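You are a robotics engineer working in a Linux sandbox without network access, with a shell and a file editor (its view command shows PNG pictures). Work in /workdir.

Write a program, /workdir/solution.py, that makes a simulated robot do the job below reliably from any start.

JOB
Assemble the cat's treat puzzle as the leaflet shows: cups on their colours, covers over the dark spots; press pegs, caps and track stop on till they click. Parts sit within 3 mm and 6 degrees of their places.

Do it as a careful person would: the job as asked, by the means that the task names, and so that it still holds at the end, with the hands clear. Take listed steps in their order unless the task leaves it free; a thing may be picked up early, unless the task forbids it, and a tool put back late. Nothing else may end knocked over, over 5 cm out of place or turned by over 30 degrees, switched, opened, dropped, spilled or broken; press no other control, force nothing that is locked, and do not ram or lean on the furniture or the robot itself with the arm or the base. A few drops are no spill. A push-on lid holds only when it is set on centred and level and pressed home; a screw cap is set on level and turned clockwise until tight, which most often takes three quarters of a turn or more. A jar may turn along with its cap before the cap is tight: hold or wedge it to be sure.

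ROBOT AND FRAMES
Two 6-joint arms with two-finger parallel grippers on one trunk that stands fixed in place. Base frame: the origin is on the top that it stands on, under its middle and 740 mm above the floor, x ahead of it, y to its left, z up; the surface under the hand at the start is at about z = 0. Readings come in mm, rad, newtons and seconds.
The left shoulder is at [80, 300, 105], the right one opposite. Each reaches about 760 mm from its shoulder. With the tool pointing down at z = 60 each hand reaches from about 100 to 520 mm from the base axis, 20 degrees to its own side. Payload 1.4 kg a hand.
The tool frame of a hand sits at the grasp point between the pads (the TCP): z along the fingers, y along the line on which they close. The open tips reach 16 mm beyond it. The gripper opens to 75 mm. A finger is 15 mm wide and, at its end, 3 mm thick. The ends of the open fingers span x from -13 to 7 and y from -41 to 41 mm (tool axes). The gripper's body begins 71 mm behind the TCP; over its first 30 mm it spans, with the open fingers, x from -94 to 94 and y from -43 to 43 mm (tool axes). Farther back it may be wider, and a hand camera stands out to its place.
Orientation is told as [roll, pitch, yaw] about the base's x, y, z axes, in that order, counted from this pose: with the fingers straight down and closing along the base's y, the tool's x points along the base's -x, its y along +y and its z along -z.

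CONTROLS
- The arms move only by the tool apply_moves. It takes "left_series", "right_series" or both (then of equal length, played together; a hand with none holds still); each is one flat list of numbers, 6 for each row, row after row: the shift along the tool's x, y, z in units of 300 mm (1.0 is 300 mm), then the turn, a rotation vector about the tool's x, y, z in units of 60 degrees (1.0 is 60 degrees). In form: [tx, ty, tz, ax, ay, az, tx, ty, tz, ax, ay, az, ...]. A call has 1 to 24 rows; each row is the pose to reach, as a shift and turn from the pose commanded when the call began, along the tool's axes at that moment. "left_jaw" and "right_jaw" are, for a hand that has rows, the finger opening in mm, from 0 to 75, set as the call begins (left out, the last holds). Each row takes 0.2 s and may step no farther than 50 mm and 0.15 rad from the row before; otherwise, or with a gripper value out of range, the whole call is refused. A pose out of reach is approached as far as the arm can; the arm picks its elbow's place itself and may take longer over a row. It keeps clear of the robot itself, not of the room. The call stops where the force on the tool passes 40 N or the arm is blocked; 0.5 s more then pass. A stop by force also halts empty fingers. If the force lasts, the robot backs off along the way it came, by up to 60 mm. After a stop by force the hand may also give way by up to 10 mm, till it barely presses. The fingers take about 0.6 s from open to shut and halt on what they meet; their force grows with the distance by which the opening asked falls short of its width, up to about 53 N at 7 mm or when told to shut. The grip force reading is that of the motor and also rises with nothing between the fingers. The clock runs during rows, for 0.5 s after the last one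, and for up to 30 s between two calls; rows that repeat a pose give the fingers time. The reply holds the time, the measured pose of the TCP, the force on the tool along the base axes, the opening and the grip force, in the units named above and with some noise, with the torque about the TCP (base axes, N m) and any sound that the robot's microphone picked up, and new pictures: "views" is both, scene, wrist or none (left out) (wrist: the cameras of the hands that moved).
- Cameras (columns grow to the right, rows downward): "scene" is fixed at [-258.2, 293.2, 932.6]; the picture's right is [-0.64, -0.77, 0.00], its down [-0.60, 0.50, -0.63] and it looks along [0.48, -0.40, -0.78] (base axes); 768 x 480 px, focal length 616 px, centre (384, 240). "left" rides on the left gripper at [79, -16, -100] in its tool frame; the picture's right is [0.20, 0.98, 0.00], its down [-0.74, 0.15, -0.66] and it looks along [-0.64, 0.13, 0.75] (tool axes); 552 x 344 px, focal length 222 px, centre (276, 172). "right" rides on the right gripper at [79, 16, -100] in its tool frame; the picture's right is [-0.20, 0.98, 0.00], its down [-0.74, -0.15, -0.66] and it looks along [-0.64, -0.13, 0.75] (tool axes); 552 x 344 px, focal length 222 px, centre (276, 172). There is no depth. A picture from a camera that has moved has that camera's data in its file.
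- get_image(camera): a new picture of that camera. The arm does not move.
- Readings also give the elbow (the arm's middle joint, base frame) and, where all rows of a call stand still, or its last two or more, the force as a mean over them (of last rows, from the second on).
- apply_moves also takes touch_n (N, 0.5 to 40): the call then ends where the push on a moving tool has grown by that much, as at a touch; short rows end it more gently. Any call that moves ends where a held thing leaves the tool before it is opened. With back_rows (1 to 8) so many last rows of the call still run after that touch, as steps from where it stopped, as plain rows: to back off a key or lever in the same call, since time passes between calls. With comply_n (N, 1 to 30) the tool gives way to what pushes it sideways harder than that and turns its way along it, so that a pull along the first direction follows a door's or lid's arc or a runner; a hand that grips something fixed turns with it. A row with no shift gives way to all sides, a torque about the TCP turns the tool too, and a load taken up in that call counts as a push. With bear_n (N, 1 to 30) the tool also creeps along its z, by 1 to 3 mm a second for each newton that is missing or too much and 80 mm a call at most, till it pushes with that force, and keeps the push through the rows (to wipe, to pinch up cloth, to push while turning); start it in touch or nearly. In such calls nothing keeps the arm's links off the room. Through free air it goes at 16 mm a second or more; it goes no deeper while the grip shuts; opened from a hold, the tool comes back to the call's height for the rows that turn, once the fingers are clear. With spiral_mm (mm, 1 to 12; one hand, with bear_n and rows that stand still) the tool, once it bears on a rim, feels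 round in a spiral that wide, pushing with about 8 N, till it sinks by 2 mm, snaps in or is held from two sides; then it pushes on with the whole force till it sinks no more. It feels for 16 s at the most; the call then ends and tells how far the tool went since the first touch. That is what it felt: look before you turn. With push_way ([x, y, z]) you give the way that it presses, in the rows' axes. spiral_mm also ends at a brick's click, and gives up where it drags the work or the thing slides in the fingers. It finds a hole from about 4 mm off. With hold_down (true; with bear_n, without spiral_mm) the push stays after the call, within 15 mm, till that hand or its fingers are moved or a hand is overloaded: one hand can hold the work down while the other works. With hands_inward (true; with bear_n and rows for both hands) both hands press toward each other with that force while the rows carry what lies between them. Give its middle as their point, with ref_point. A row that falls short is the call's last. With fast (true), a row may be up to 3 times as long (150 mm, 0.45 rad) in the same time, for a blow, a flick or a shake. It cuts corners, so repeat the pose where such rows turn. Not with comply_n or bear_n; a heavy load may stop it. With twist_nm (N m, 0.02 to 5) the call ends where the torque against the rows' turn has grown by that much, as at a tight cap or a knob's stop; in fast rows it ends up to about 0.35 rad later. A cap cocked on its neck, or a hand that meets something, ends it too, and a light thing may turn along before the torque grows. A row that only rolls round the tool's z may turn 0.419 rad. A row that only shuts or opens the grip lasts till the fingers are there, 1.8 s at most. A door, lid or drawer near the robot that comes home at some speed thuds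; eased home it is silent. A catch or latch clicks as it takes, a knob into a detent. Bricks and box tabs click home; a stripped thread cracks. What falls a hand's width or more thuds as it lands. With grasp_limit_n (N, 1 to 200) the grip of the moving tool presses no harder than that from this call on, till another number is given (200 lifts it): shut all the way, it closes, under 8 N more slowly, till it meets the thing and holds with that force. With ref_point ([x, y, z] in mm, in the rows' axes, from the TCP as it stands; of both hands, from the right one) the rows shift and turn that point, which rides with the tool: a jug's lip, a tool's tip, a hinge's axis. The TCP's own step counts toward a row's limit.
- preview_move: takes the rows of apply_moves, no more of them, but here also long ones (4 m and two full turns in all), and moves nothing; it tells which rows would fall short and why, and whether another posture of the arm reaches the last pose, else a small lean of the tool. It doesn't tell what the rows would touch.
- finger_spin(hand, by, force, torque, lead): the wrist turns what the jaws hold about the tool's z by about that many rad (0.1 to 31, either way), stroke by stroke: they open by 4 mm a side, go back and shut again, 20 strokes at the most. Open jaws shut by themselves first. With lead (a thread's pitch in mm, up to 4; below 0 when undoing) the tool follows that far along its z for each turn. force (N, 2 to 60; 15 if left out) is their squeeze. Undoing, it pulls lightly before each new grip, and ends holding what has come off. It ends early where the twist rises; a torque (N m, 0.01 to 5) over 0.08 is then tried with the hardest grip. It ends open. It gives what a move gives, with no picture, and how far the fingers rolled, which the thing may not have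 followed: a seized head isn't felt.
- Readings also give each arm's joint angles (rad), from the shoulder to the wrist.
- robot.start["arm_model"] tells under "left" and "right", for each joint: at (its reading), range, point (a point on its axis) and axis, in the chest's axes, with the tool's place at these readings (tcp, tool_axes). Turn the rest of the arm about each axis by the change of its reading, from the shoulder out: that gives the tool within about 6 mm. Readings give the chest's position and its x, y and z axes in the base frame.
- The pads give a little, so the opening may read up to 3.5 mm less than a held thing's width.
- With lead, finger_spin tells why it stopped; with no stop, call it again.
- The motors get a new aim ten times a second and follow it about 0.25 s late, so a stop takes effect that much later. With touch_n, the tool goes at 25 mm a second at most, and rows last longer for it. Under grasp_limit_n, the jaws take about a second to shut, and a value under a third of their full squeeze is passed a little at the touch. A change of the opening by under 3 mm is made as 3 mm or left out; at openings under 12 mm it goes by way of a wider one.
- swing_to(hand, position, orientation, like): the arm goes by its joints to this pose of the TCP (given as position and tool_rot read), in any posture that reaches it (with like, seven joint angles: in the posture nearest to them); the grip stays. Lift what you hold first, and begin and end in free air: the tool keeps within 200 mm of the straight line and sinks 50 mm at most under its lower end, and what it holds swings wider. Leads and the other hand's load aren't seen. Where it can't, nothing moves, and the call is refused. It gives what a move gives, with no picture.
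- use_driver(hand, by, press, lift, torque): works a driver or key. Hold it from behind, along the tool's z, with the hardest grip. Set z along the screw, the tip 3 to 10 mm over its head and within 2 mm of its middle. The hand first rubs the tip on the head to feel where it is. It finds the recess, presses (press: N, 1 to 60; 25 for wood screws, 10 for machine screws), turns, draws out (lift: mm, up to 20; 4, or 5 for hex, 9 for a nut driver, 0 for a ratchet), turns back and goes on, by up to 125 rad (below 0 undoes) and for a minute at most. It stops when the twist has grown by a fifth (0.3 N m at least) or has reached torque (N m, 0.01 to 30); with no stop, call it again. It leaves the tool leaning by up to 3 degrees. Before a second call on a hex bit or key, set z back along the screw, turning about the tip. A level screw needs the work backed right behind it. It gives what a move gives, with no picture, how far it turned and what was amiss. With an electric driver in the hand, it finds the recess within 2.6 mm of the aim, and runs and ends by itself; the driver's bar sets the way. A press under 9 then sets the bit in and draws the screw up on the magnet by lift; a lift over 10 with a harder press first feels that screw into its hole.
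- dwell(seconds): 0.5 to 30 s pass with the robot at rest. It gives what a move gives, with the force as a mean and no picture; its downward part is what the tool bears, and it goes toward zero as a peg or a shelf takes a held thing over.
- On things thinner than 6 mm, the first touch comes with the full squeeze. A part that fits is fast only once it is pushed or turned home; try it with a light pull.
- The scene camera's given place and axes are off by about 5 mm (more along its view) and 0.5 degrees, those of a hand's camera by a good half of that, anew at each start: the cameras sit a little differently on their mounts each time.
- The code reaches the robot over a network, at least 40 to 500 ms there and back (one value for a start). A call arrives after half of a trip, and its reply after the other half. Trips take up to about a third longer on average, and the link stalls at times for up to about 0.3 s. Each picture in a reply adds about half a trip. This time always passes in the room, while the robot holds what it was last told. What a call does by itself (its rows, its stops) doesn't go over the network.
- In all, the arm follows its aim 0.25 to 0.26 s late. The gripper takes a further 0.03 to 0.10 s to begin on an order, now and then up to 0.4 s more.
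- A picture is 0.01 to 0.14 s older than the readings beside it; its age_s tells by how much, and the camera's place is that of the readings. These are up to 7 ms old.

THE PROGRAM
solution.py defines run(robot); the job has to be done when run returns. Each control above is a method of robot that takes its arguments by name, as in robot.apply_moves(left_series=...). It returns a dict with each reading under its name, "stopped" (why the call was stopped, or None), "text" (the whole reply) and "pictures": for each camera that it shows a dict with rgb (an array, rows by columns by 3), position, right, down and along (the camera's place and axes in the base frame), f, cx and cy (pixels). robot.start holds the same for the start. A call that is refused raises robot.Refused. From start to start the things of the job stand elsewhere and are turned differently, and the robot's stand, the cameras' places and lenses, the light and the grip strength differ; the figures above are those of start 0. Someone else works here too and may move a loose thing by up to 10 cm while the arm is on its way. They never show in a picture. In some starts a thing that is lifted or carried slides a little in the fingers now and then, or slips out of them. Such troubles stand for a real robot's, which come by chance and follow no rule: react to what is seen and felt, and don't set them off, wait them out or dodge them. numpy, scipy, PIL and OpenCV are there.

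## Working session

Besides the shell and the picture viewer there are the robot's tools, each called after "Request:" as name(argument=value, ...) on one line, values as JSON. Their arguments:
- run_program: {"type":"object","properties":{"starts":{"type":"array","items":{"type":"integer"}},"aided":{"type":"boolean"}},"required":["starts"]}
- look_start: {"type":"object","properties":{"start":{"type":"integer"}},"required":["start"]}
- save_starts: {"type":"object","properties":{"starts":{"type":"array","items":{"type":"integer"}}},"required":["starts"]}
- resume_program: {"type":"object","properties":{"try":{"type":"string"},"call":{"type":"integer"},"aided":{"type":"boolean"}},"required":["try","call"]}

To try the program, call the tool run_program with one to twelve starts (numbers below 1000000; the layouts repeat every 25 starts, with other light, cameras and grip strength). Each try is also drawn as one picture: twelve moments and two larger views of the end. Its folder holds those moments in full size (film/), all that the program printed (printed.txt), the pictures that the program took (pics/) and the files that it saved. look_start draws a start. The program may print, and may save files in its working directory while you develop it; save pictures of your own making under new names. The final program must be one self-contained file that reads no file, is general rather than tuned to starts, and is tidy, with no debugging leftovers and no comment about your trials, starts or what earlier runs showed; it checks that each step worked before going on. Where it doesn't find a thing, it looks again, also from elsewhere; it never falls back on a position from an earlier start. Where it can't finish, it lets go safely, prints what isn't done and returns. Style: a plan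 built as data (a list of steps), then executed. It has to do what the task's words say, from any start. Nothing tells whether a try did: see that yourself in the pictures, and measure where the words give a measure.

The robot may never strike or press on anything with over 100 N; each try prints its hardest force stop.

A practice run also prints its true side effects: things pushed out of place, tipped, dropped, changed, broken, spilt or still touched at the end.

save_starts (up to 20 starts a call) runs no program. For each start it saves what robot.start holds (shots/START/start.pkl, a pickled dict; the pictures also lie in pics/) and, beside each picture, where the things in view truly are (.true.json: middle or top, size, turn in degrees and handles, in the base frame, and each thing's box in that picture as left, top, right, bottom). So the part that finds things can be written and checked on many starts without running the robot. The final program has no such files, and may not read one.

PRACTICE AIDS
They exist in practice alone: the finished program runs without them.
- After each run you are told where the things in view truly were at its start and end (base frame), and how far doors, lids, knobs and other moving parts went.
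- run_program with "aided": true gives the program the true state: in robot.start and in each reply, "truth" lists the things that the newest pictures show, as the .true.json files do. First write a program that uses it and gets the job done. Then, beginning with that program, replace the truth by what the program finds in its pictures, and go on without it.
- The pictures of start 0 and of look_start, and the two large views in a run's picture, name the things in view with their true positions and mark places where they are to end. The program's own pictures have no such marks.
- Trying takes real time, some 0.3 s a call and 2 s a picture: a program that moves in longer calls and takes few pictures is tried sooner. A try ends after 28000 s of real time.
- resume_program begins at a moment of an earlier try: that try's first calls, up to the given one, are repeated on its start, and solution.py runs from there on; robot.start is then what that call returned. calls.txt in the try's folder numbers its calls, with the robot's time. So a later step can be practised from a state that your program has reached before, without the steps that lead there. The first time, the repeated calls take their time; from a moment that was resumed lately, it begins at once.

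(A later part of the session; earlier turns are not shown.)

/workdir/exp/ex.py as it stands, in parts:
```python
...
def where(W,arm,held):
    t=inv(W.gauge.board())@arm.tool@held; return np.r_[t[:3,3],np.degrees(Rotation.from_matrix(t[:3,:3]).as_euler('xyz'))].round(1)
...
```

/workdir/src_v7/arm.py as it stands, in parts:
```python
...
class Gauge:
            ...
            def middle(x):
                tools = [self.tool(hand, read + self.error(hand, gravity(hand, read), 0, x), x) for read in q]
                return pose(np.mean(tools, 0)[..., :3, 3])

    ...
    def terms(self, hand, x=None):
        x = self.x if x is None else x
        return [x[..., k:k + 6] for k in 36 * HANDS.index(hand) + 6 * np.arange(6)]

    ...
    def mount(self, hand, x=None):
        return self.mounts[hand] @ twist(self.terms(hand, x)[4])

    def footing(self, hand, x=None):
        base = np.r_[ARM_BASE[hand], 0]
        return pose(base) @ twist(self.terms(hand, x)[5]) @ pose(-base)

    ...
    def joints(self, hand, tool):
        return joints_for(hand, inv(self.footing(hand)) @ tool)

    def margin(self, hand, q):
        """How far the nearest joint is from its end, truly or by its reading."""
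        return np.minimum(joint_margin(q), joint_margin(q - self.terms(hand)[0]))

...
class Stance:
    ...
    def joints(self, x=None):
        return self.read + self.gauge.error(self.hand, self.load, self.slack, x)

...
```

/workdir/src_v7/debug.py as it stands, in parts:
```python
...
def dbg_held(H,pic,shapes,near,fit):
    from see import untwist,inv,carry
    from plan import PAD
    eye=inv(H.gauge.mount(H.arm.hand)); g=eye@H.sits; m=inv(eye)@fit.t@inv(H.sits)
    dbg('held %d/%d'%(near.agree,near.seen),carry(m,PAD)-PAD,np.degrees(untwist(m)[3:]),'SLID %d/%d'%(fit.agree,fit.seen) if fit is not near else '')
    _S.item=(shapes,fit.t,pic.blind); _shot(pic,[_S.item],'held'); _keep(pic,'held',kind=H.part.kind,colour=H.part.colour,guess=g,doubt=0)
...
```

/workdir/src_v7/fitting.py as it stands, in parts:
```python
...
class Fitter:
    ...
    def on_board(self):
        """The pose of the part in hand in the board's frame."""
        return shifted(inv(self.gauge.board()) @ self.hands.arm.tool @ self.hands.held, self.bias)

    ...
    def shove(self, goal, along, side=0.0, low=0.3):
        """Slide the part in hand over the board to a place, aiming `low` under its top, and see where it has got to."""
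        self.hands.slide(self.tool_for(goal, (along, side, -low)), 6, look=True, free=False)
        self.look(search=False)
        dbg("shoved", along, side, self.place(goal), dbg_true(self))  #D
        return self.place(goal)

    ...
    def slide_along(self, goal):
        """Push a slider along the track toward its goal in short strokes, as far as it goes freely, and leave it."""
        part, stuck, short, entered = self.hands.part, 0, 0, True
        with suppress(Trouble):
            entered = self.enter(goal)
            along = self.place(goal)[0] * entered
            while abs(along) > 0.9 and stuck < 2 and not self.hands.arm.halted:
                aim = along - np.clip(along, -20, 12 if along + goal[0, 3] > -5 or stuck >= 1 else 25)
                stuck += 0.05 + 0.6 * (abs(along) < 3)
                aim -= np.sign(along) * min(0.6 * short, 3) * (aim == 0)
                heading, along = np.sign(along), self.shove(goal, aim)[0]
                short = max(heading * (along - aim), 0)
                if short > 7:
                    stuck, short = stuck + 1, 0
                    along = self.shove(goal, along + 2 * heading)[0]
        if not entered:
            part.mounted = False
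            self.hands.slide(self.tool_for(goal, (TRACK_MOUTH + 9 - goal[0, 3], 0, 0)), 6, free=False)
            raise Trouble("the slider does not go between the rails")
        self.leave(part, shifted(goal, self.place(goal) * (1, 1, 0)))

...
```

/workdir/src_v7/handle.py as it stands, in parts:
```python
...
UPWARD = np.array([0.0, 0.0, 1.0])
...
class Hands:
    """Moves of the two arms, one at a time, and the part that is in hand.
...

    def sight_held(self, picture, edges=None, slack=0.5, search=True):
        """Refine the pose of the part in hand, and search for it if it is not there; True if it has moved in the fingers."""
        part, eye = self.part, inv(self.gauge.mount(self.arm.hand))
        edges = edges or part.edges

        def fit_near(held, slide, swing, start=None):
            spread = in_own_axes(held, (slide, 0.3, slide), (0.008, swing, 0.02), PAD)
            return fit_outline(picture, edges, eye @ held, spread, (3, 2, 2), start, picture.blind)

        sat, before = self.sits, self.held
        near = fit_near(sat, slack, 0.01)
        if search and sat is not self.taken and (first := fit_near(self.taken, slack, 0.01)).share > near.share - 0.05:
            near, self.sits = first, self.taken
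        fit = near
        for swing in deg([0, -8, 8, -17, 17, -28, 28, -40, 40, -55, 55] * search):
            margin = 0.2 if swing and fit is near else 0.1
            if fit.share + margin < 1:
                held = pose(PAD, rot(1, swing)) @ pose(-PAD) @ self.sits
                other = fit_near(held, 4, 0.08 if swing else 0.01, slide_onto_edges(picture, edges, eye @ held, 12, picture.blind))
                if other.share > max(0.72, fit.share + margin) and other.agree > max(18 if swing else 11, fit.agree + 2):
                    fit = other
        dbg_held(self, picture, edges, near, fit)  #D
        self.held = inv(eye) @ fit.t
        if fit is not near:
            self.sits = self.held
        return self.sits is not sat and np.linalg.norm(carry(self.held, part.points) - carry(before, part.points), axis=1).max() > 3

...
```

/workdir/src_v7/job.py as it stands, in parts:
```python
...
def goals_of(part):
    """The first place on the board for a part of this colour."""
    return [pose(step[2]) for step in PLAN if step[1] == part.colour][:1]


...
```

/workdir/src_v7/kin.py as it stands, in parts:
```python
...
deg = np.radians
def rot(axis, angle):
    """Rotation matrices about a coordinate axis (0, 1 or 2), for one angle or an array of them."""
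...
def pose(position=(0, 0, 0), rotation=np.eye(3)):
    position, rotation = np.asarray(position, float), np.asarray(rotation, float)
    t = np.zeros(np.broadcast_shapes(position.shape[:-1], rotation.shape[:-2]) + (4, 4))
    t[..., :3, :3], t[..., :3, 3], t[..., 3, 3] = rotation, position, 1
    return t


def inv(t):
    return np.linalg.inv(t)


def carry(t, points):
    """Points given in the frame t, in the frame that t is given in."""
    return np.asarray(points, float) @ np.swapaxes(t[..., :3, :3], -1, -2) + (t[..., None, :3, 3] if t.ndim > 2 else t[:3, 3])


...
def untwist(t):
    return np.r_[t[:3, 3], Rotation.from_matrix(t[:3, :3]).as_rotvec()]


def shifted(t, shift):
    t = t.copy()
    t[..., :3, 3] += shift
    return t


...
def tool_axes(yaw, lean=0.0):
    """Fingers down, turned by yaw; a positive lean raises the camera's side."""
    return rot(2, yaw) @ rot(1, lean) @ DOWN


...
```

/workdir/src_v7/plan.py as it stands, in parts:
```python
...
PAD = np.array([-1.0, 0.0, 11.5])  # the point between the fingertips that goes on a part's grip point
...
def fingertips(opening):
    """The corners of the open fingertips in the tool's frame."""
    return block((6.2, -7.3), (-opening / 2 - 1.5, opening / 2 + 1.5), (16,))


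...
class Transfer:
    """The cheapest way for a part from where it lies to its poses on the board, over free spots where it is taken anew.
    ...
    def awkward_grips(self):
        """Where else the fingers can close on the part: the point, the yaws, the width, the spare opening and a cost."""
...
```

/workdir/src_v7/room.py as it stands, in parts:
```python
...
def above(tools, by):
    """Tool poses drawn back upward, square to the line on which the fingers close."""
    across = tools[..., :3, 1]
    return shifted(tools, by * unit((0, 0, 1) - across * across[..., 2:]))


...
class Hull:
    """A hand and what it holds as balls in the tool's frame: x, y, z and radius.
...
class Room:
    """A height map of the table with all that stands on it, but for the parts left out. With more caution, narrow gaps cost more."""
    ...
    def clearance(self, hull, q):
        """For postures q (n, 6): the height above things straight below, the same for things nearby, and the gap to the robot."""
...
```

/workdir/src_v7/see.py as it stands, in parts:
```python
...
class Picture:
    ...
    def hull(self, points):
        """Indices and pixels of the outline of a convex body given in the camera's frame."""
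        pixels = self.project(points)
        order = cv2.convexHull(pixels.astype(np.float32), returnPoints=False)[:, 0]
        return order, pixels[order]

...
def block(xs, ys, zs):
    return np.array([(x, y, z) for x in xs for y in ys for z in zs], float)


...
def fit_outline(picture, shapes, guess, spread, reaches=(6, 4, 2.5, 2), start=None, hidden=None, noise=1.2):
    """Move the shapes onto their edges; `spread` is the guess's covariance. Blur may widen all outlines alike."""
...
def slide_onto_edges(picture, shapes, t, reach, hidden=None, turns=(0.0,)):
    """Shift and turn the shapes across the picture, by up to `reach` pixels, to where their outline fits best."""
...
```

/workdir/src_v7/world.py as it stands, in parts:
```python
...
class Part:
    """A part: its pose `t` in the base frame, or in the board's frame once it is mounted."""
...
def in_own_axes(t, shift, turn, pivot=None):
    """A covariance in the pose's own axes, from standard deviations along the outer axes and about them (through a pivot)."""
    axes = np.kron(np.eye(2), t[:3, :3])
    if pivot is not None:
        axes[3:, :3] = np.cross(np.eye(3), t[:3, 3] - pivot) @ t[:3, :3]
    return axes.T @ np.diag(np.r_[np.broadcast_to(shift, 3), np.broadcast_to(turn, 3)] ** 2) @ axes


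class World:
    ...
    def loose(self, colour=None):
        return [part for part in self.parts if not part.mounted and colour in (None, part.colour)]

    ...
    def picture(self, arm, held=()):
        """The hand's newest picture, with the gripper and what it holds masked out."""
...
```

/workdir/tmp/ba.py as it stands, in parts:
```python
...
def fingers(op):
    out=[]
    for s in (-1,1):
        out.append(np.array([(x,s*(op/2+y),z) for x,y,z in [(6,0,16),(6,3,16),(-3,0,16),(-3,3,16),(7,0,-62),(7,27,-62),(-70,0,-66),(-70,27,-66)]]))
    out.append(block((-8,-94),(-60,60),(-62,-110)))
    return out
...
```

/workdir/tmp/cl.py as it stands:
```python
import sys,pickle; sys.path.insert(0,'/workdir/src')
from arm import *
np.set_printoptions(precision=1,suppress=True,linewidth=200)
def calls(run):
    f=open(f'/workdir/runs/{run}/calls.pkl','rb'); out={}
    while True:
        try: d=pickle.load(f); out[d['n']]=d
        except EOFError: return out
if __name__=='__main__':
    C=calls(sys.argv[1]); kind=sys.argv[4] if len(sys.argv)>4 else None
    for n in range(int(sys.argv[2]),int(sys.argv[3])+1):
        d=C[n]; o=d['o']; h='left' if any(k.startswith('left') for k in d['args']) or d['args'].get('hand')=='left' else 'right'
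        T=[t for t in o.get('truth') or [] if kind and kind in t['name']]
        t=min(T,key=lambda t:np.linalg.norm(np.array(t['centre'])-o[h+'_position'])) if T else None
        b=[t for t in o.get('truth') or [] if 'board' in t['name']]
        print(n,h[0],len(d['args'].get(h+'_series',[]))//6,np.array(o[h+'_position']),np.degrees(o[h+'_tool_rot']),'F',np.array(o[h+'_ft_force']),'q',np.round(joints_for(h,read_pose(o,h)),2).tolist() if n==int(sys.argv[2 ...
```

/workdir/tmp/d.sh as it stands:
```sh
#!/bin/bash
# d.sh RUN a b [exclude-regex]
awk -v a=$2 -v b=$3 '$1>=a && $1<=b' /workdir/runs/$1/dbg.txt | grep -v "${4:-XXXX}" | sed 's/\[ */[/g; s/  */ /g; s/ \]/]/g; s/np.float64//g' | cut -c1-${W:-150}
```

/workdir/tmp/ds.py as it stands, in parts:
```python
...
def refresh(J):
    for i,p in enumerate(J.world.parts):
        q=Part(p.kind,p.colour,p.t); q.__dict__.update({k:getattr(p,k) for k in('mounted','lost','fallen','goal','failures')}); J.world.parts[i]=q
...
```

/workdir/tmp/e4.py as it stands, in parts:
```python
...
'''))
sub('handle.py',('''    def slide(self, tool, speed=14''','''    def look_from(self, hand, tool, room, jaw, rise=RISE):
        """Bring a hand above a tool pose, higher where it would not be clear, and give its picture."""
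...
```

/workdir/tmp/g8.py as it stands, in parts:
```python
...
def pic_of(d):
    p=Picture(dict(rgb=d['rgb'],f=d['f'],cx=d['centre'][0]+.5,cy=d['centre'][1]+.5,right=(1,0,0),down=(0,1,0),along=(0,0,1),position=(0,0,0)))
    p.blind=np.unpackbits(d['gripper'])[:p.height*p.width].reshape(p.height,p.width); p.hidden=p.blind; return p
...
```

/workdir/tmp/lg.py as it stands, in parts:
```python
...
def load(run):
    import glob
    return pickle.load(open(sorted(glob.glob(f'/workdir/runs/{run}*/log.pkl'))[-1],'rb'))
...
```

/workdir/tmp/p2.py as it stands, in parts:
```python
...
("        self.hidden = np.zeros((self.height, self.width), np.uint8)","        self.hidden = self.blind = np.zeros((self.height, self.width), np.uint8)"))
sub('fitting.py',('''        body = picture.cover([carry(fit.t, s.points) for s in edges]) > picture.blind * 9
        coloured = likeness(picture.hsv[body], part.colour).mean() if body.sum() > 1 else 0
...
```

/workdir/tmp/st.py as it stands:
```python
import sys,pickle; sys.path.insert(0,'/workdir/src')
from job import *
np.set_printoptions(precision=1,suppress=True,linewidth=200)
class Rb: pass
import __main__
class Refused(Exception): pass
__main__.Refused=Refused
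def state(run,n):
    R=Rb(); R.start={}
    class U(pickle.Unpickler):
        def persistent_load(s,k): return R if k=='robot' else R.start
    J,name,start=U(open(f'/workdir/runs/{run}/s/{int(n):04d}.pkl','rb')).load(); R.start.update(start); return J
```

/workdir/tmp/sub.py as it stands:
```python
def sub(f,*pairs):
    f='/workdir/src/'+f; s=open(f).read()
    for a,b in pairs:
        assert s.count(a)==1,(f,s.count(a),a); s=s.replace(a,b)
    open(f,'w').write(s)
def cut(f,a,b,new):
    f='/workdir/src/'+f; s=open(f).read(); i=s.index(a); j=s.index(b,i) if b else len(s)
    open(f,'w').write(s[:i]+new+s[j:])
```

```bash
cd /workdir/tmp; G=0.8 python v.py 035_start120 4 70 2 118 o118 124 o124 126 o126 137 o137; python cl.py 035_start120 117 126 slider | cut -c1-220
```

```text
117 r 5 [ 265.  -204.2  104. ] [-0.8 -2.3 41.1] F [-0.4  0.1 -0.9] q [0.49, -0.05, 1.95, 1.2, -0.0, -0.23] 27.9 ([263.0, -209.0, 46.0], 0) [322.0, -295.0]
118 r 16 [ 349.  -720.9   81.5] [-2.1 17.3 54.9] F [-3.2  3.2 -1.1] q  31.9 ([352.0, -712.0, 16.0], 0) [322.0, -295.0]
119 r 5 [ 352.5 -717.3   36.5] [-1.6 17.3 56. ] F [ 4.9 -4.5  0. ] q  31.9 ([352.0, -712.0, 16.0], 0) [322.0, -295.0]
120 r 2 [ 352.5 -716.6   36.1] [-1.5 17.3 56.1] F [ 1.2 -0.9 -0.7] q  31.9 ([352.0, -711.0, 16.0], 0) [322.0, -295.0]
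121 r 2 [ 352.5 -716.5   36.3] [-1.5 17.3 56.1] F [ 0.9 -1.1 -0.8] q  31.9 ([352.0, -711.0, 16.0], 0) [322.0, -295.0]
122 r 2 [ 352.9 -716.5   36.5] [-1.6 17.3 56.4] F [ 0.  -0.1 -0.2] q  31.9 ([353.0, -712.0, 16.0], 0) [322.0, -295.0]
123 r 3 [ 351.9 -717.9   38.7] [-1.6 17.8 56.3] F [-1.9  1.  -0.1] q  17.1 ([355.0, -708.0, 16.0], 1) [322.0, -295.0]
124 r 5 [ 351.2 -717.2   80. ] [-2.3 17.  55.6] F [-1.9  2.4 -0.7] q  17.1 ([356.0, -706.0, 58.0], 1) [322.0, -295.0]
125 r 24 [ 255.5 -335.2  100.2] [   4.5   12.4 -112.9] F [-0.3 -2.2  0.1] q  17.1 ([257.0, -332.0, 86.0], 3) [322.0, -295.0]
126 r 3 [ 253.  -325.8   88.4] [   2.8   14.2 -121.6] F [ 0.9 -1.7  0.6] q  17.1 ([254.0, -322.0, 74.0], 1) [322.0, -295.0]
```

View /workdir/tmp/a.png

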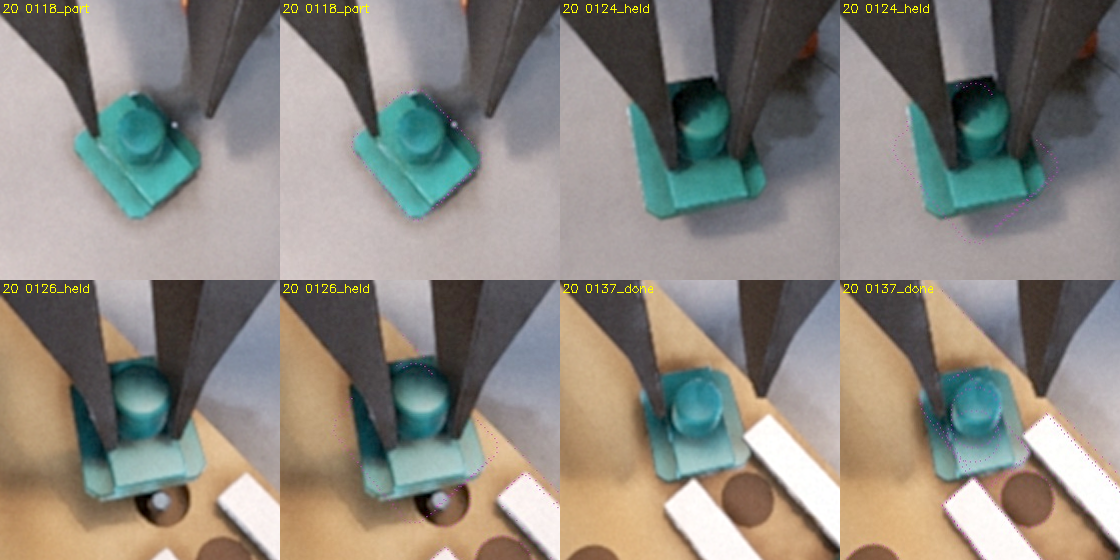

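```bash
cd /workdir/tmp; W=190 ./d.sh 035_start120 942 977 "board " | head -60; grep -l "meet the robot" ../runs/03*/dbg.txt ../runs/02*/dbg.txt | head -30; grep -c "meet the robot" ../runs/03*/dbg.txt | grep -v ":0"
```

```text
942 DONE 31/44 c0.95 [0.9 1.2 -0.] true [0.5 41.5 0.5] t1
942 ===== peg 7 clock 2766 cpu 443
942 take right cost 102.7 lean 12 roll -21 open 30 [118.8 -365.1 8.7] 1
943 part ['51/53', '51/53', '36/52', '36/52', '51/53'] [-0.1 -0. -0.] axis 85 ('true', array([-4.4, 3.9, 0.7]), 85.0, 94)
944 !! right hand out of reach, approached as far as the arm can: row 3 (row 3: the arm would meet the robot's body; short by 16.0 mm and 0.0 rad) / right joints allow a turn about the tool'
945 !! right hand out of reach, approached as far as the arm can: row 1 (row 1: the arm would meet the robot's body; short by 13.0 mm and 0.017 rad) / right joints allow a turn about the too
945 table at 22.9
945 TROUBLE the table is not where it should be
947 take right cost 117.7 lean 4 roll -21 open 30 [118.6 -365.1 8.7] 1
949 part ['54/54', '54/54', '38/52', '39/52', '54/54'] [-0.4 -0.2 -0.] axis 84 ('true', array([-4.7, 3.7, 0.7]), 85.0, 94)
950 !! right hand out of reach, approached as far as the arm can: row 3 (row 3: the arm would meet the robot's body; short by 5.0 mm and 0.0 rad) / right joints allow a turn about the tool's
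951 !! right hand out of reach, approached as far as the arm can: row 1 (row 1: the arm would meet the robot's body; short by 10.0 mm and 0.017 rad) / right joints allow a turn about the too
951 table at 13.3
951 TROUBLE the table is not where it should be
953 take right cost 134.9 lean 4 roll -21 open 30 [118.3 -365.3 8.7] 1
955 part ['48/51', '48/51', '38/49', '37/49', '48/51'] [0.2 0.5 -0.] axis 84 ('true', array([-4.3, 4.2, 0.6]), 85.0, 94)
956 !! right hand out of reach, approached as far as the arm can: row 4 (row 4: the arm would meet the robot's body; short by 6.0 mm and 0.0 rad) / right joints allow a turn about the tool's
957 !! right hand out of reach, approached as far as the arm can: row 1 (row 1: the arm would meet the robot's body; short by 9.0 mm and 0.017 rad) / right joints allow a turn about the tool
957 table at 9.3
957 TROUBLE the table is not where it should be
959 take right cost 140.8 lean 12 roll -21 open 30 [118.7 -364.8 8.6] 1
961 part ['51/53', '51/53', '38/52', '38/52', '51/53'] [0.7 -0.2 -0.] axis 85 ('true', array([-4. , 4. , 0.6]), 85.0, 94)
962 !! right hand out of reach, approached as far as the arm can: row 3 (row 3: the arm would meet the robot's body; short by 10.0 mm and 0.0 rad) / right joints allow a turn about the tool'
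963 !! right hand out of reach, approached as far as the arm can: row 1 (row 1: the arm would meet the robot's body; short by 11.0 mm and 0.017 rad) / right joints allow a turn about the too
963 table at 17.5
963 TROUBLE the table is not where it should be
965 take right cost 140.0 lean 4 roll -21 open 30 [119. -365. 8.6] 1
967 part ['51/53', '51/53', '42/52', '41/52', '51/53'] [-0.8 0.1 -0.] axis 84 ('true', array([-4.6, 4.1, 0.6]), 85.0, 94)
968 !! right hand out of reach, approached as far as the arm can: row 3 (row 3: the arm would meet the robot's body; short by 10.0 mm and 0.0 rad) / right joints allow a turn about the tool'
969 !! right hand out of reach, approached as far as the arm can: row 1 (row 1: the arm would meet the robot's body; short by 12.0 mm and 0.017 rad) / right joints allow a turn about the too
969 table at 17.7
969 TROUBLE the table is not where it should be
971 take right cost 146.3 lean 4 roll -21 open 30 [118.4 -364.9 8.6] 1
973 part ['48/51', '48/51', '36/49', '36/49', '48/51'] [0.3 0.2 -0.] axis 83 ('true', array([-4. , 4.2, 0.6]), 85.0, 94)
974 !! right hand out of reach, approached as far as the arm can: row 4 (row 4: the arm would meet the robot's body; short by 4.0 mm and 0.0 rad) / right joints allow a turn about the tool's
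975 !! right hand out of reach, approached as far as the arm can: row 1 (row 1: the arm would meet the robot's body; short by 8.0 mm and 0.017 rad) / right joints allow a turn about the tool
975 table at 7.5
975 TROUBLE the table is not where it should be
977 FAILED peg 7
977 ===== red cup clock 2847 cpu 465
977 take right cost 4.3 lean -15 roll 0 open 58 [443.1 2.6 21.9] 0
../runs/030_start45/dbg.txt
../runs/030_start46/dbg.txt
../runs/030_start47/dbg.txt
../runs/033_start113/dbg.txt
../runs/033_start114/dbg.txt
../runs/035_start119/dbg.txt
../runs/035_start120/dbg.txt
../runs/035_start122/dbg.txt
../runs/020_start2/dbg.txt
../runs/025_start14/dbg.txt
../runs/025_start21/dbg.txt
../runs/025_start22/dbg.txt
../runs/026_start14/dbg.txt
../runs/028_start38/dbg.txt
../runs/030_start45/dbg.txt:1
../runs/030_start46/dbg.txt:2
../runs/030_start47/dbg.txt:10
../runs/033_start113/dbg.txt:3
../runs/033_start114/dbg.txt:2
../runs/035_start119/dbg.txt:2
../runs/035_start120/dbg.txt:16
../runs/035_start122/dbg.txt:1
```

```bash
cd /workdir/tmp; ls ../runs | grep -E "start(20|45|70|95|120)$"; for r in $(ls ../runs | grep -E "start(20|45)$"); do echo $r; grep -E "take .*\[ *1[0-9][0-9]\.[0-9]* +-3[5-7][0-9]" ../runs/$r/dbg.txt | cut -c1-120; done; grep -h "take" ../runs/0[23]*/dbg.txt | awk '{c=$5+0; if (c>60) print}' | wc -l;  for r in ../runs/02[5-9]* ../runs/032*; do grep -H "take" $r/dbg.txt 2>/dev/null| awk '{c=$5+0; if (c>55) print}' | cut -c9-120; done | head -50; grep -A12 "def preview\|preview" ../exp/probe.py | head -40
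```

```text
023_start20
024_start20
025_start20
026_start20
030_start45
035_start120
023_start20
024_start20
025_start20
026_start20
247 take right cost 74.2 lean 12 roll 7 open 51 [ 123.8 -360.1    8.3] 1
030_start45
359 take right cost 75.9 lean 12 roll 7 open 51 [ 120.9 -359.1    8.3] 1
364 take right cost 81.7 lean 12 roll 7 open 51 [ 120.9 -359.1    8.3] 1
93
025_start14/dbg.txt:355 take right cost 67.1 lean 28 roll -6 open 35 [ 117.4 -220.1    8.4] 1
025_start14/dbg.txt:360 take right cost 68.0 lean 28 roll -6 open 40 [ 117.2 -221.2    8.4] 1
025_start14/dbg.txt:504 take right cost 65.0 lean 28 roll -6 open 35 [ 117.4 -221.4    8.4] 1
025_start14/dbg.txt:510 take right cost 66.2 lean 28 roll -6 open 40 [ 117.3 -221.2    8.4] 1
025_start14/dbg.txt:516 take right cost 65.1 lean 36 roll -6 open 30 [ 117.4 -220.9    8.4] 1
025_start14/dbg.txt:522 take right cost 66.4 lean 36 roll -6 open 35 [ 118.1 -221.     8.4] 1
025_start14/dbg.txt:528 take right cost 64.8 lean 36 roll 0 open 35 [ 117.9 -221.     8.4] 1
025_start14/dbg.txt:532 take right cost 66.8 lean 36 roll 0 open 40 [ 117.9 -221.     8.4] 1
025_start14/dbg.txt:536 take right cost 64.9 lean 36 roll -6 open 30 [ 117.9 -221.     8.4] 1
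025_start14/dbg.txt:540 take right cost 64.9 lean 28 roll -6 open 35 [ 117.9 -221.     8.4] 1
025_start14/dbg.txt:546 take right cost 65.1 lean 28 roll -6 open 35 [ 117.3 -220.9    8.4] 1
025_start14/dbg.txt:550 take right cost 65.7 lean 28 roll -6 open 30 [ 117.3 -220.9    8.4] 1
025_start14/dbg.txt:554 take right cost 65.1 lean 36 roll -6 open 30 [ 117.3 -220.9    8.4] 1
025_start14/dbg.txt:558 take right cost 66.6 lean 28 roll -6 open 30 [ 117.3 -220.9    8.4] 1
025_start17/dbg.txt:463 take right cost 59.1 lean 28 roll -6 open 30 [ 515.4 -631.     8.2] 1
025_start17/dbg.txt:538 take right cost 66.8 lean 12 roll 7 open 35 [ 408.7 -360.5   38.4] 1
025_start17/dbg.txt:540 take right cost 62.7 lean -4 roll -7 open 26 [ 412.3 -351.5   38.4] 1
025_start17/dbg.txt:575 take right cost 73.7 lean -44 roll 5 open 48 [ 333.2 -320.1   38.4] 1
025_start18/dbg.txt:297 take right cost 60.6 lean 4 roll 7 open 40 [ 494.  -545.     8.3] 1
025_start20/dbg.txt:102 take right cost 57.3 lean -36 roll 6 open 38 [ 542.8 -670.     9.7] 1
025_start20/dbg.txt:106 take right cost 71.9 lean -52 roll 9 open 42 [ 634.6 -667.1    9.8] 1
026_start14/dbg.txt:331 take right cost 69.0 lean 28 roll -6 open 35 [ 117.4 -220.6    8.4] 1
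026_start14/dbg.txt:336 take right cost 72.5 lean 28 roll 0 open 54 [ 117.9 -220.9    8.4] 1
026_start20/dbg.txt:114 take right cost 57.3 lean -36 roll 6 open 38 [ 542.1 -669.7    9.7] 1
026_start20/dbg.txt:116 take right cost 57.3 lean -36 roll 6 open 38 [ 543.5 -672.1    8.8] 1
026_start20/dbg.txt:247 take right cost 74.2 lean 12 roll 7 open 51 [ 123.8 -360.1    8.3] 1
026_start23/dbg.txt:109 take right cost 69.3 lean -52 roll 9 open 42 [ 579.4 -694.6    9.6] 1
026_start23/dbg.txt:110 take right cost 73.1 lean -52 roll 9 open 53 [ 578.5 -696.5    8.9] 1
026_start23/dbg.txt:390 take right cost 63.1 lean 12 roll 7 open 31 [ 150.3 -287.8    8.3] 1
026_start23/dbg.txt:436 take right cost 60.1 lean 20 roll -7 open 35 [ 465.8 -692.5    8.3] 1
026_start24/dbg.txt:238 take left cost 58.1 lean -4 roll -7 open 31 [189.5  27.7   8.3] 1
027_start31/dbg.txt:269 take right cost 57.3 lean -28 roll 0 open 31 [ 477.  -137.1    8.4] 1
027_start32/dbg.txt:501 take right cost 62.2 lean 12 roll 7 open 35 [ 113.4 -401.6    8.3] 1
028_start37/dbg.txt:398 take right cost 61.7 lean -4 roll 7 open 26 [ 522.3 -386.5    8.3] 1
028_start38/dbg.txt:99 take right cost 57.8 lean -20 roll 0 open 34 [ 424.2 -242.6   10. ] 1
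028_start38/dbg.txt:100 take right cost 57.8 lean -20 roll 0 open 34 [ 422.1 -242.3    9.9] 1
028_start38/dbg.txt:244 take right cost 56.4 lean 0 roll 0 open 31 [ 129.9 -219.4    8.3] 1
028_start38/dbg.txt:250 take right cost 70.1 lean 20 roll 7 open 51 [ 128.  -378.3    8.3] 1
028_start38/dbg.txt:477 take right cost 62.3 lean 4 roll 0 open 30 [ 130.  -218.8    8.3] 1
028_start50/dbg.txt:504 take right cost 60.9 lean 20 roll -7 open 35 [ 504.2 -671.     8.4] 1
029_start39/dbg.txt:396 take right cost 69.1 lean 28 roll -6 open 35 [ 117.2 -222.4    8.3] 1
029_start40/dbg.txt:394 take left cost 60.5 lean -20 roll 7 open 31 [487.5  25.6   8. ] 1
029_start42/dbg.txt:528 take right cost 59.1 lean 28 roll -6 open 30 [ 514.  -630.9    8.3] 1
029_start43/dbg.txt:314 take right cost 56.5 lean -4 roll 7 open 31 [ 281.9 -512.2    8.4] 1
029_start43/dbg.txt:367 take right cost 60.6 lean -4 roll 7 open 35 [ 498.5 -542.1    8.3] 1
032_start109/dbg.txt:327 take right cost 61.0 lean 20 roll 13 open 30 [ 143.7 -365.8    8.7] 1
032_start49/dbg.txt:273 take left cost 58.1 lean -4 roll -7 open 31 [189.1  24.8   8.7] 1
032_start57/dbg.txt:395 take right cost 62.2 lean 12 roll 7 open 35 [ 118.1 -403.4    8.7] 1
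                try: o=robot.preview_move(**{hand+'_series':np.ravel(rows).tolist()})['text']
                except robot.Refused as e: o='REFUSED '+str(e)
                log.append((hand,op,A,o))
            pickle.dump(log,open('prev.pkl','wb'))
        robot.swing_to(hand=hand,position=[320,ARM_BASE[hand][1],390],orientation=[0,-1.0,0])
if __name__=='__main__':
    import time; t=time.time(); c=cases('left',24,20,np.random.default_rng(0)); print(len(c),c[0].shape,time.time()-t, forward('left',np.array([0,0.0,1.9,1.2,0,0]))[:3,3])grep: ../runs/024_start20/dbg.txt: No such file or directory
```

```bash
cd /workdir/tmp; cat > r1.py <<'E'
from ds import *
import time
J=state('035_start120',942); refresh(J); W=J.world
P=[p for p in W.loose('orange')][0]; print(P.middle(),P.t[:3,2],W.gauge.footing('right')[:3,3],W.gauge.terms('right')[5],W.gauge.terms('right')[0])
def gaps(room,hull,tools):
    g=W.gauge; q=g.joints(hull.hand,tools); hi=g.joints(hull.hand,above(tools,RISE)); m=np.minimum(g.margin(hull.hand,q),g.margin(hull.hand,hi)); ok=m>0.035
    out=np.full(len(tools),-99.); b,n,gap=room.clearance(hull,q[ok]); gap=np.minimum(gap,room.clearance(hull,hi[ok])[2]); out[ok]=np.where(b>-0.5,gap,-98); return out
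room=Room(W); room0=Room(W,[P]); hull=Hull('right',0)
yaw,lean,roll=block(np.arange(0,360,15),np.arange(-52,46,8),(-35,-28,-21,-14,-7,0,7,14,21,28,35)).T
axes=tool_axes(deg(yaw),deg(lean))@rot(0,deg(roll))
for a in range(-150,91,30):
    way=np.array([np.cos(deg(a)),np.sin(deg(a)),0]); pts=carry(P.t,P.points)
    tip=fingertips(0); 
    tools=pose(P.middle()*(1,1,0)-axes@PAD,axes); c=carry(tools,tip)
    tools=shifted(tools,((pts@way).min()-2-(c@way).max(1))[:,None]*way+(3-c[...,2].min(1))[:,None]*UPWARD)
    t0=time.time(); g=gaps(room,hull,tools); k=g.argmax(); print(a,'gap %.1f'%g[k],yaw[k],lean[k],roll[k],(g>8).sum(),'%.1fs'%(time.time()-t0))
for al in (.2,.5,.8):
    top=carry(P.t,(0,0,al*37))+(0,0,8); tools=pose(top-axes@(0,0,16),axes); g=gaps(room0,hull,tools); k=g.argmax(); print('top',al,top,'gap %.1f'%g[k],yaw[k],lean[k],roll[k],(g>8).sum())
E
python r1.py; cat ../src/kin.py | sed -n 60,118p
```

```text
[ 118.8 -365.1    8.7] [ 0.1  1.  -0.1] [10.4  4.4 -5.9] [10.4  4.4 -3.4 -0.  -0.  -0. ] [-0.  0. -0.  0.  0.  0.]
-150 gap 39.2 270.0 -4.0 35.0 201 0.5s
-120 gap 32.1 75.0 -4.0 -35.0 38 0.5s
-90 gap -1.6 90.0 12.0 -28.0 0 0.5s
-60 gap -98.0 0.0 -28.0 -28.0 0 0.4s
-30 gap -98.0 0.0 -28.0 -28.0 0 0.4s
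0 gap -98.0 0.0 -28.0 -28.0 0 0.5s
30 gap -98.0 0.0 -28.0 -28.0 0 0.5s
60 gap -98.0 0.0 -36.0 -21.0 0 0.5s
90 gap 27.3 240.0 -4.0 35.0 57 0.6s
top 0.2 [ 117.7 -376.1   17.5] gap 18.8 255.0 -20.0 35.0 240
top 0.5 [ 118.8 -365.1   16.7] gap 18.6 270.0 -20.0 35.0 179
top 0.8 [ 120.  -354.1   15.9] gap 19.6 270.0 -12.0 35.0 150
def unit(v):
    return v / np.maximum(np.linalg.norm(v, axis=-1, keepdims=True), 1e-12)


def wrap(angle):
    return (angle + np.pi) % (2 * np.pi) - np.pi


def tool_axes(yaw, lean=0.0):
    """Fingers down, turned by yaw; a positive lean raises the camera's side."""
    return rot(2, yaw) @ rot(1, lean) @ DOWN


def arm_frames(hand, q):
    """Shoulder, elbow and wrist pitch points, and the tool pose, for joint angles q (..., 6)."""
    q = np.asarray(q, float)
    pitch = q[..., 1] + q[..., 2] + q[..., 3]
    out = np.stack([np.cos(q[..., 0]), np.sin(q[..., 0]), 0 * pitch], -1)
    up = np.array([0.0, 0.0, 1.0])

    def link(length, angle):
        return length * (np.sin(angle)[..., None] * out + np.cos(angle)[..., None] * up)

    shoulder = np.r_[ARM_BASE[hand], 105.0] + 20 * out
    elbow = shoulder + link(UPPER, q[..., 1])
    knuckle = elbow + link(FORE, q[..., 1] + q[..., 2] - FORE_BEND)
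    axes = rot(2, q[..., 0]) @ rot(1, pitch - np.pi) @ rot(0, q[..., 4]) @ DOWN @ rot(2, q[..., 5])
    return shoulder, elbow, knuckle, pose(knuckle + link(WRIST, pitch) + axes @ TCP_FROM_WRIST, axes)


def forward(hand, q):
    return arm_frames(hand, q)[3]


def joints_for(hand, t):
    """Joint angles for tool poses t (..., 4, 4); NaN where the arm is too short."""
    axes = t[..., :3, :3]
    centre = t[..., :3, 3] - axes @ TCP_FROM_WRIST
    d = centre[..., :2] - ARM_BASE[hand]
    turn = np.arctan2(d[..., 1], d[..., 0])
    local = rot(2, -turn) @ axes
    pitch = np.arctan2(local[..., 0, 2], local[..., 2, 2]) % (2 * np.pi)
    side = np.arcsin(np.clip(local[..., 1, 2], -1, 1))
    rest = DOWN @ rot(0, -side) @ rot(1, np.pi - pitch) @ local
    roll = np.arctan2(rest[..., 1, 0], rest[..., 0, 0])
    r = np.hypot(d[..., 0], d[..., 1]) - 20 - WRIST * np.sin(pitch)
    z = centre[..., 2] - 105 - WRIST * np.cos(pitch)
    c = (r * r + z * z - UPPER ** 2 - FORE ** 2) / (2 * UPPER * FORE)
    bend = np.arccos(np.where(np.abs(c) < 1, c, np.nan))
    lean = np.arctan2(r, z) - np.arctan2(FORE * np.sin(bend), UPPER + FORE * np.cos(bend))
    elbow = bend + FORE_BEND
    return np.stack([turn, lean, elbow, pitch - lean - elbow, side, roll], -1)


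def joint_margin(q):
    """How far (rad) the nearest joint is from its end; negative when out of reach."""
    room = np.minimum(q - JOINT_LOW, JOINT_HIGH - q)
    room[..., 2] = np.minimum(room[..., 2], q[..., 2] - FORE_BEND - 0.3)
    return np.nan_to_num(room.min(-1), nan=-1.0)
```

```bash
cd /workdir/tmp; cat > r2.py <<'E'
from ds import *
import time
def test(run,n,near):
  J=state(run,n); refresh(J); W=J.world
  P=min(W.loose('orange'),key=lambda p:np.linalg.norm(p.middle()[:2]-near)); print(run,P.middle(),P.t[:3,2])
  def gaps(room,hull,tools):
    g=W.gauge; q=g.joints(hull.hand,tools); hi=g.joints(hull.hand,above(tools,RISE)); m=np.minimum(g.margin(hull.hand,q),g.margin(hull.hand,hi)); ok=m>0.035
    out=np.full(len(tools),-99.); b,n,gap=room.clearance(hull,q[ok]); gap=np.minimum(gap,room.clearance(hull,hi[ok])[2]); out[ok]=np.where(b>-0.5,gap,-98); return out
  T=Transfer(W,P,goals_of(P)); turn=np.arctan2(*P.t[1::-1,2])
  for r in (0,7,14,21,28,35):
    best=[]
    for point,yaws,width,spare,cost in T.awkward_grips():
        yaw,lean,roll=block(yaws,np.arange(-52,46,8),(-r,r)).T
        axes=tool_axes(turn+yaw,deg(lean))@rot(0,deg(roll)); tools=pose(carry(P.t,point)-axes@PAD,axes)
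        lift=np.maximum(0.3-carry(tools,fingertips(width+spare))[...,2].min(1),0); tools=above(tools,lift[:,None]); f=lift<4.5
        if not f.any(): continue
        g=gaps(T.room,Hull('right',width+spare),tools[f]); k=g.argmax(); best.append((g[k],cost,point[2],np.degrees(yaw[f][k]),lean[f][k],width,spare,lift[f][k]))
    best.sort(reverse=True); print(r,[np.round(b,1).tolist() for b in best[:1]+[b for b in best if b[1]<4][:1]])
test('035_start120',942,(119,-365))
import glob
for run,near in (('029_start39',(117,-222)),('032_start57',(118,-403))):
    test(run,min(int(f[-8:-4]) for f in glob.glob(f'/workdir/runs/{run}/s/*.pkl')),near)
E
python r2.py
```

```text
035_start120 [ 118.8 -365.1    8.7] [ 0.1  1.  -0.1]
0 [[-98.0, 18.1, 18.5, 130.0, -20.0, 39.0, 15.0, 0.0], [-98.0, 3.6, 24.0, 12.0, 36.0, 17.3, 18.2, 0.0]]
7 [[-98.0, 18.1, 18.5, 130.0, -20.0, 39.0, 15.0, 1.5], [-98.0, 3.6, 24.0, 12.0, 4.0, 17.3, 18.2, 0.0]]
14 [[0.7, 15.0, 7.4, -45.0, 12.0, 17.3, 24.8, 1.8], [-98.0, 3.6, 24.0, 12.0, -4.0, 17.3, 18.2, 1.5]]
21 [[4.1, 6.6, 29.6, 192.0, 12.0, 17.3, 13.2, 3.7], [3.5, 3.6, 24.0, 192.0, 12.0, 17.3, 13.2, 3.3]]
28 [[6.6, 6.0, 29.6, 180.0, 12.0, 17.3, 9.0, 4.3], [5.9, 3.0, 24.0, 180.0, 12.0, 17.3, 9.0, 3.9]]
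35 [[-98.0, 6.0, 7.4, 0.0, -4.0, 17.3, 9.0, 3.4], [-98.0, 3.0, 24.0, 0.0, 4.0, 17.3, 9.0, 4.5]]
029_start39 [ 119.8 -226.4    8.6] [-0.5  0.8 -0.1]
0 [[19.0, 13.2, 18.5, -120.0, 28.0, 39.0, 15.0, 0.0], [3.0, 2.6, 18.5, 204.0, 28.0, 17.3, 17.4, 0.0]]
7 [[21.4, 13.2, 18.5, -120.0, 28.0, 39.0, 15.0, 1.6], [9.1, 3.6, 13.0, 192.0, 28.0, 17.3, 13.2, 0.0]]
14 [[21.2, 13.2, 18.5, -120.0, 20.0, 39.0, 15.0, 4.4], [10.3, 3.6, 13.0, 192.0, 28.0, 17.3, 13.2, 1.7]]
21 [[20.0, 15.0, 7.4, 225.0, 12.0, 17.3, 24.8, 4.2], [11.0, 3.0, 13.0, 180.0, 28.0, 17.3, 9.0, 2.6]]
28 [[15.6, 6.6, 7.4, -12.0, -20.0, 17.3, 13.2, 4.5], [12.1, 3.6, 13.0, -12.0, 12.0, 17.3, 13.2, 4.2]]
35 [[15.9, 6.0, 7.4, 180.0, 12.0, 17.3, 9.0, 4.0], [-98.0, 3.0, 13.0, 0.0, 4.0, 17.3, 9.0, 3.8]]
032_start57 [ 118.1 -403.4    8.7] [-0.9 -0.5 -0.1]
0 [[24.1, 11.8, 7.4, 144.0, 36.0, 17.3, 26.6, 0.0], [16.0, 3.6, 13.0, 168.0, 20.0, 17.3, 13.2, 0.0]]
7 [[31.0, 11.8, 7.4, 144.0, 36.0, 17.3, 26.6, 0.5], [20.1, 3.6, 13.0, 168.0, 20.0, 17.3, 13.2, 0.0]]
14 [[32.5, 11.8, 7.4, 144.0, 28.0, 17.3, 26.6, 2.7], [22.3, 3.6, 13.0, 168.0, 28.0, 17.3, 13.2, 1.6]]
21 [[33.7, 15.0, 7.4, 135.0, 12.0, 17.3, 24.8, 4.2], [23.1, 3.6, 13.0, 168.0, 28.0, 17.3, 13.2, 3.2]]
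28 [[28.1, 6.6, 7.4, 168.0, 28.0, 17.3, 13.2, 4.3], [23.4, 3.6, 13.0, 168.0, 12.0, 17.3, 13.2, 4.1]]
35 [[27.7, 6.0, 7.4, 180.0, 20.0, 17.3, 9.0, 4.4], [-98.0, 3.0, 13.0, 0.0, -4.0, 17.3, 9.0, 3.8]]
```

```bash
cd /workdir/tmp; cat > e1.py <<'E'
from sub import *
cut('handle.py','    def sight_held(','        dbg_held(','''    def sight_held(self, picture, edges=None, slack=0.5, search=True):
        """Refine the pose of the part in hand, and search for it if it is not there; True if it has moved in the fingers."""
        part, eye = self.part, inv(self.gauge.mount(self.arm.hand))
        edges, about_knob = edges or part.edges, np.r_[np.cross(part.grip, UPWARD), UPWARD]

        def fit_near(held, slide, swing, spin=0.0, start=None):
            spread = in_own_axes(held, (slide, 0.3, slide), (0.008, swing, 0.02), PAD) + spin ** 2 * np.outer(about_knob, about_knob)
            return fit_outline(picture, edges, eye @ held, spread, (3, 2, 2), start, picture.blind)

        sat, before = self.sits, self.held
        near = fit_near(sat, slack, 0.01)
        if search and sat is not self.taken and (first := fit_near(self.taken, slack, 0.01)).share > near.share - 0.05:
            near, self.sits = first, self.taken
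        turns = [(swing, 0) for swing in (0, -8, 8, -17, 17, -28, 28, -40, 40, -55, 55)]
        turns += [(0, spin) for spin in (-7, 7, -18, 18, -30, 30, -42, 42, -55, 55) if not part.round]
        fit = near
        for swing, spin in deg(turns * search):
            margin = 0.2 if (swing or spin) and fit is near else 0.1
            if fit.share + margin < 1:
                held = pose(PAD, rot(1, swing)) @ pose(-PAD) @ self.sits @ pose(part.grip, rot(2, spin)) @ pose(-part.grip)
                start = slide_onto_edges(picture, edges, eye @ held, 12, picture.blind)
                other = fit_near(held, 4, 0.08 if swing else 0.01, 0.1 * bool(spin), start)
                if other.share > max(0.72, fit.share + margin) and other.agree > max(18 if swing or spin else 11, fit.agree + 2):
                    fit = other
''')
sub('fitting.py',('''                    along = self.shove(goal, along + 2 * heading)[0]
        if not entered:''','''                    along = self.shove(goal, along + 2 * heading)[0]
        if not entered or self.hands.part and self.on_board()[0, 3] > TRACK_MOUTH - 19:'''))
E
python e1.py; grep -n "def deg" -A3 ../src/kin.py; grep -n "^deg" ../src/kin.py; cat g8.py | head -30; ls *.py | tr '\n' ' '
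```

```text
14:deg = np.radians
from st import *
import glob
def pic_of(d):
    p=Picture(dict(rgb=d['rgb'],f=d['f'],cx=d['centre'][0]+.5,cy=d['centre'][1]+.5,right=(1,0,0),down=(0,1,0),along=(0,0,1),position=(0,0,0)))
    p.blind=np.unpackbits(d['gripper'])[:p.height*p.width].reshape(p.height,p.width); p.hidden=p.blind; return p
if __name__=='__main__':
  R={}
  for f in sorted(glob.glob('/workdir/runs/02[2356]_*/k/*_part.pkl')):
    d=pickle.load(open(f,'rb')); p=pic_of(d); P=Part(d['kind'],d['colour']); t=d['t']
    sp=in_own_axes(t,1.5,0.02)
    a=fit_outline(p,P.shapes,t,sp,(2,2),hidden=p.blind); b=fit_outline(p,P.edges,t,sp,(2,2),hidden=p.blind)
    body=p.cover([carry(t,s.points) for s in P.edges])>p.blind*9
    col=likeness(p.hsv[body],P.colour).mean() if body.sum()>1 else 0
    R.setdefault(d['colour'],[]).append((a.share,b.share,col,a.agree))
    if a.share<.62 or col<.5: print(f[14:-9],d['colour'],'%.2f %.2f %.2f'%(a.share,b.share,col),a.agree)
  for k,v in R.items(): print(k,len(v),np.round(np.percentile(v,[3,20,50],axis=0).T,2).tolist())
b1.py b2.py b3.py ba.py bf.py bf2.py built.py c.py c1.py c10.py c11.py c12.py c2.py c3.py c4.py c5.py c6.py c7.py c8.py c9.py cal.py cal10.py cal11.py cal2.py cal3.py cal4.py cal5.py cal6.py cal7.py cal8.py cal9.py capf.py cl.py col.py ds.py e1.py e2.py e3.py e4.py f1.py f2.py f3.py f4.py f5.py f6.py f7.py fake.py fba.py fin.py fp.py g1.py g2.py g3.py g4.py g5.py g6.py g7.py g8.py geo.py hh.py hole.py hs.py hs2.py k.py lag.py lag2.py lay.py leaf.py lg.py m.py mc.py mock.py mont.py op.py p1.py p2.py paw.py pba.py pba2.py plot.py r1.py r2.py rc.py rc2.py s1.py s2.py sc3.py sc4.py sc5.py sc6.py selfc.py selfc2.py show.py shp.py shp2.py sl.py st.py stiff.py sub.py t1.py t3.py t4.py t5.py t6.py t7.py t8.py t9.py tri.py v.py vw.py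 why.py why2.py why3.py 
```

```bash
cd /workdir/tmp; cat > e2.py <<'E'
from sub import *
sub('fitting.py',('''        if not entered or self.hands.part and self.on_board()[0, 3] > TRACK_MOUTH - 19:''',
'''            wedged = stuck >= 2 and along + goal[0, 3] > TRACK_MOUTH - 19 and self.gauge.margin(arm.hand, arm.q) > 0.03
            entered = entered and not wedged
        if not entered:'''),
('''        part, stuck, short, entered = self.hands.part, 0, 0, True''','''        arm, part, stuck, short, entered = self.hands.arm, self.hands.part, 0, 0, True'''),
('''stuck < 2 and not self.hands.arm.halted:''','''stuck < 2 and not arm.halted:'''))
E
python e2.py; cat > h1.py <<'E'
"offline sight_held on kept pictures: how often does the spin search change the result"
from ds import *
from g8 import pic_of
import handle,time
class G:
    def __init__(s,m): s.m=m
    def mount(s,h): return s.m
class A: hand='left'
fs=[f for p in sys.argv[1:] for f in sorted(glob.glob('/workdir/runs/'+p+'_held.pkl'))]
n=0; t0=time.time()
for f in fs:
    d=pickle.load(open(f,'rb'))
    if d['kind'] not in('slider','cover'): continue
    H=Hands.__new__(Hands); H.gauge=G(d['mount']); H.arm=A; H.part=Part(d['kind'],d['colour']); H.sits=H.taken=H.held=d['mount']@d['guess']; s=H.sits
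    out=[]; handle.dbg_held=lambda H,p,e,near,fit: out.extend([near,fit])
    tool=d['camera']@inv(d['mount'])
    if (tool@s)[2,3]<36: continue
    H.sight_held(pic_of(d)); n+=1
    sp=np.degrees(untwist(inv(s)@H.held)[3:])
    if out[0] is not out[1] or out[0].share<.6: print(f[14:-9],d['kind'],'%d/%d -> %d/%d'%(out[0].agree,out[0].seen,out[1].agree,out[1].seen),sp)
print(n,time.time()-t0)
E
python h1.py '035_start120/k/012[46]' '032_*/k/*' '029_*/k/*'
```

```text
035_start120/k/0124 slider 16/89 -> 60/70 [ -0.1   0.  -28.7]
035_start120/k/0126 slider 31/89 -> 62/71 [ -0.2   0.  -28.3]
032_start110/k/0211 cover 82/105 -> 101/101 [ 0.  -0.  -0.1]
029_start40/k/0080 slider 51/72 -> 61/73 [-0.1 -0.   0.1]
029_start41/k/0194 cover 91/107 -> 105/107 [ 0.   0.1 -0.2]
029_start43/k/0065 slider 70/90 -> 84/89 [-0.   0.   0.2]
157 19.890120267868042
```

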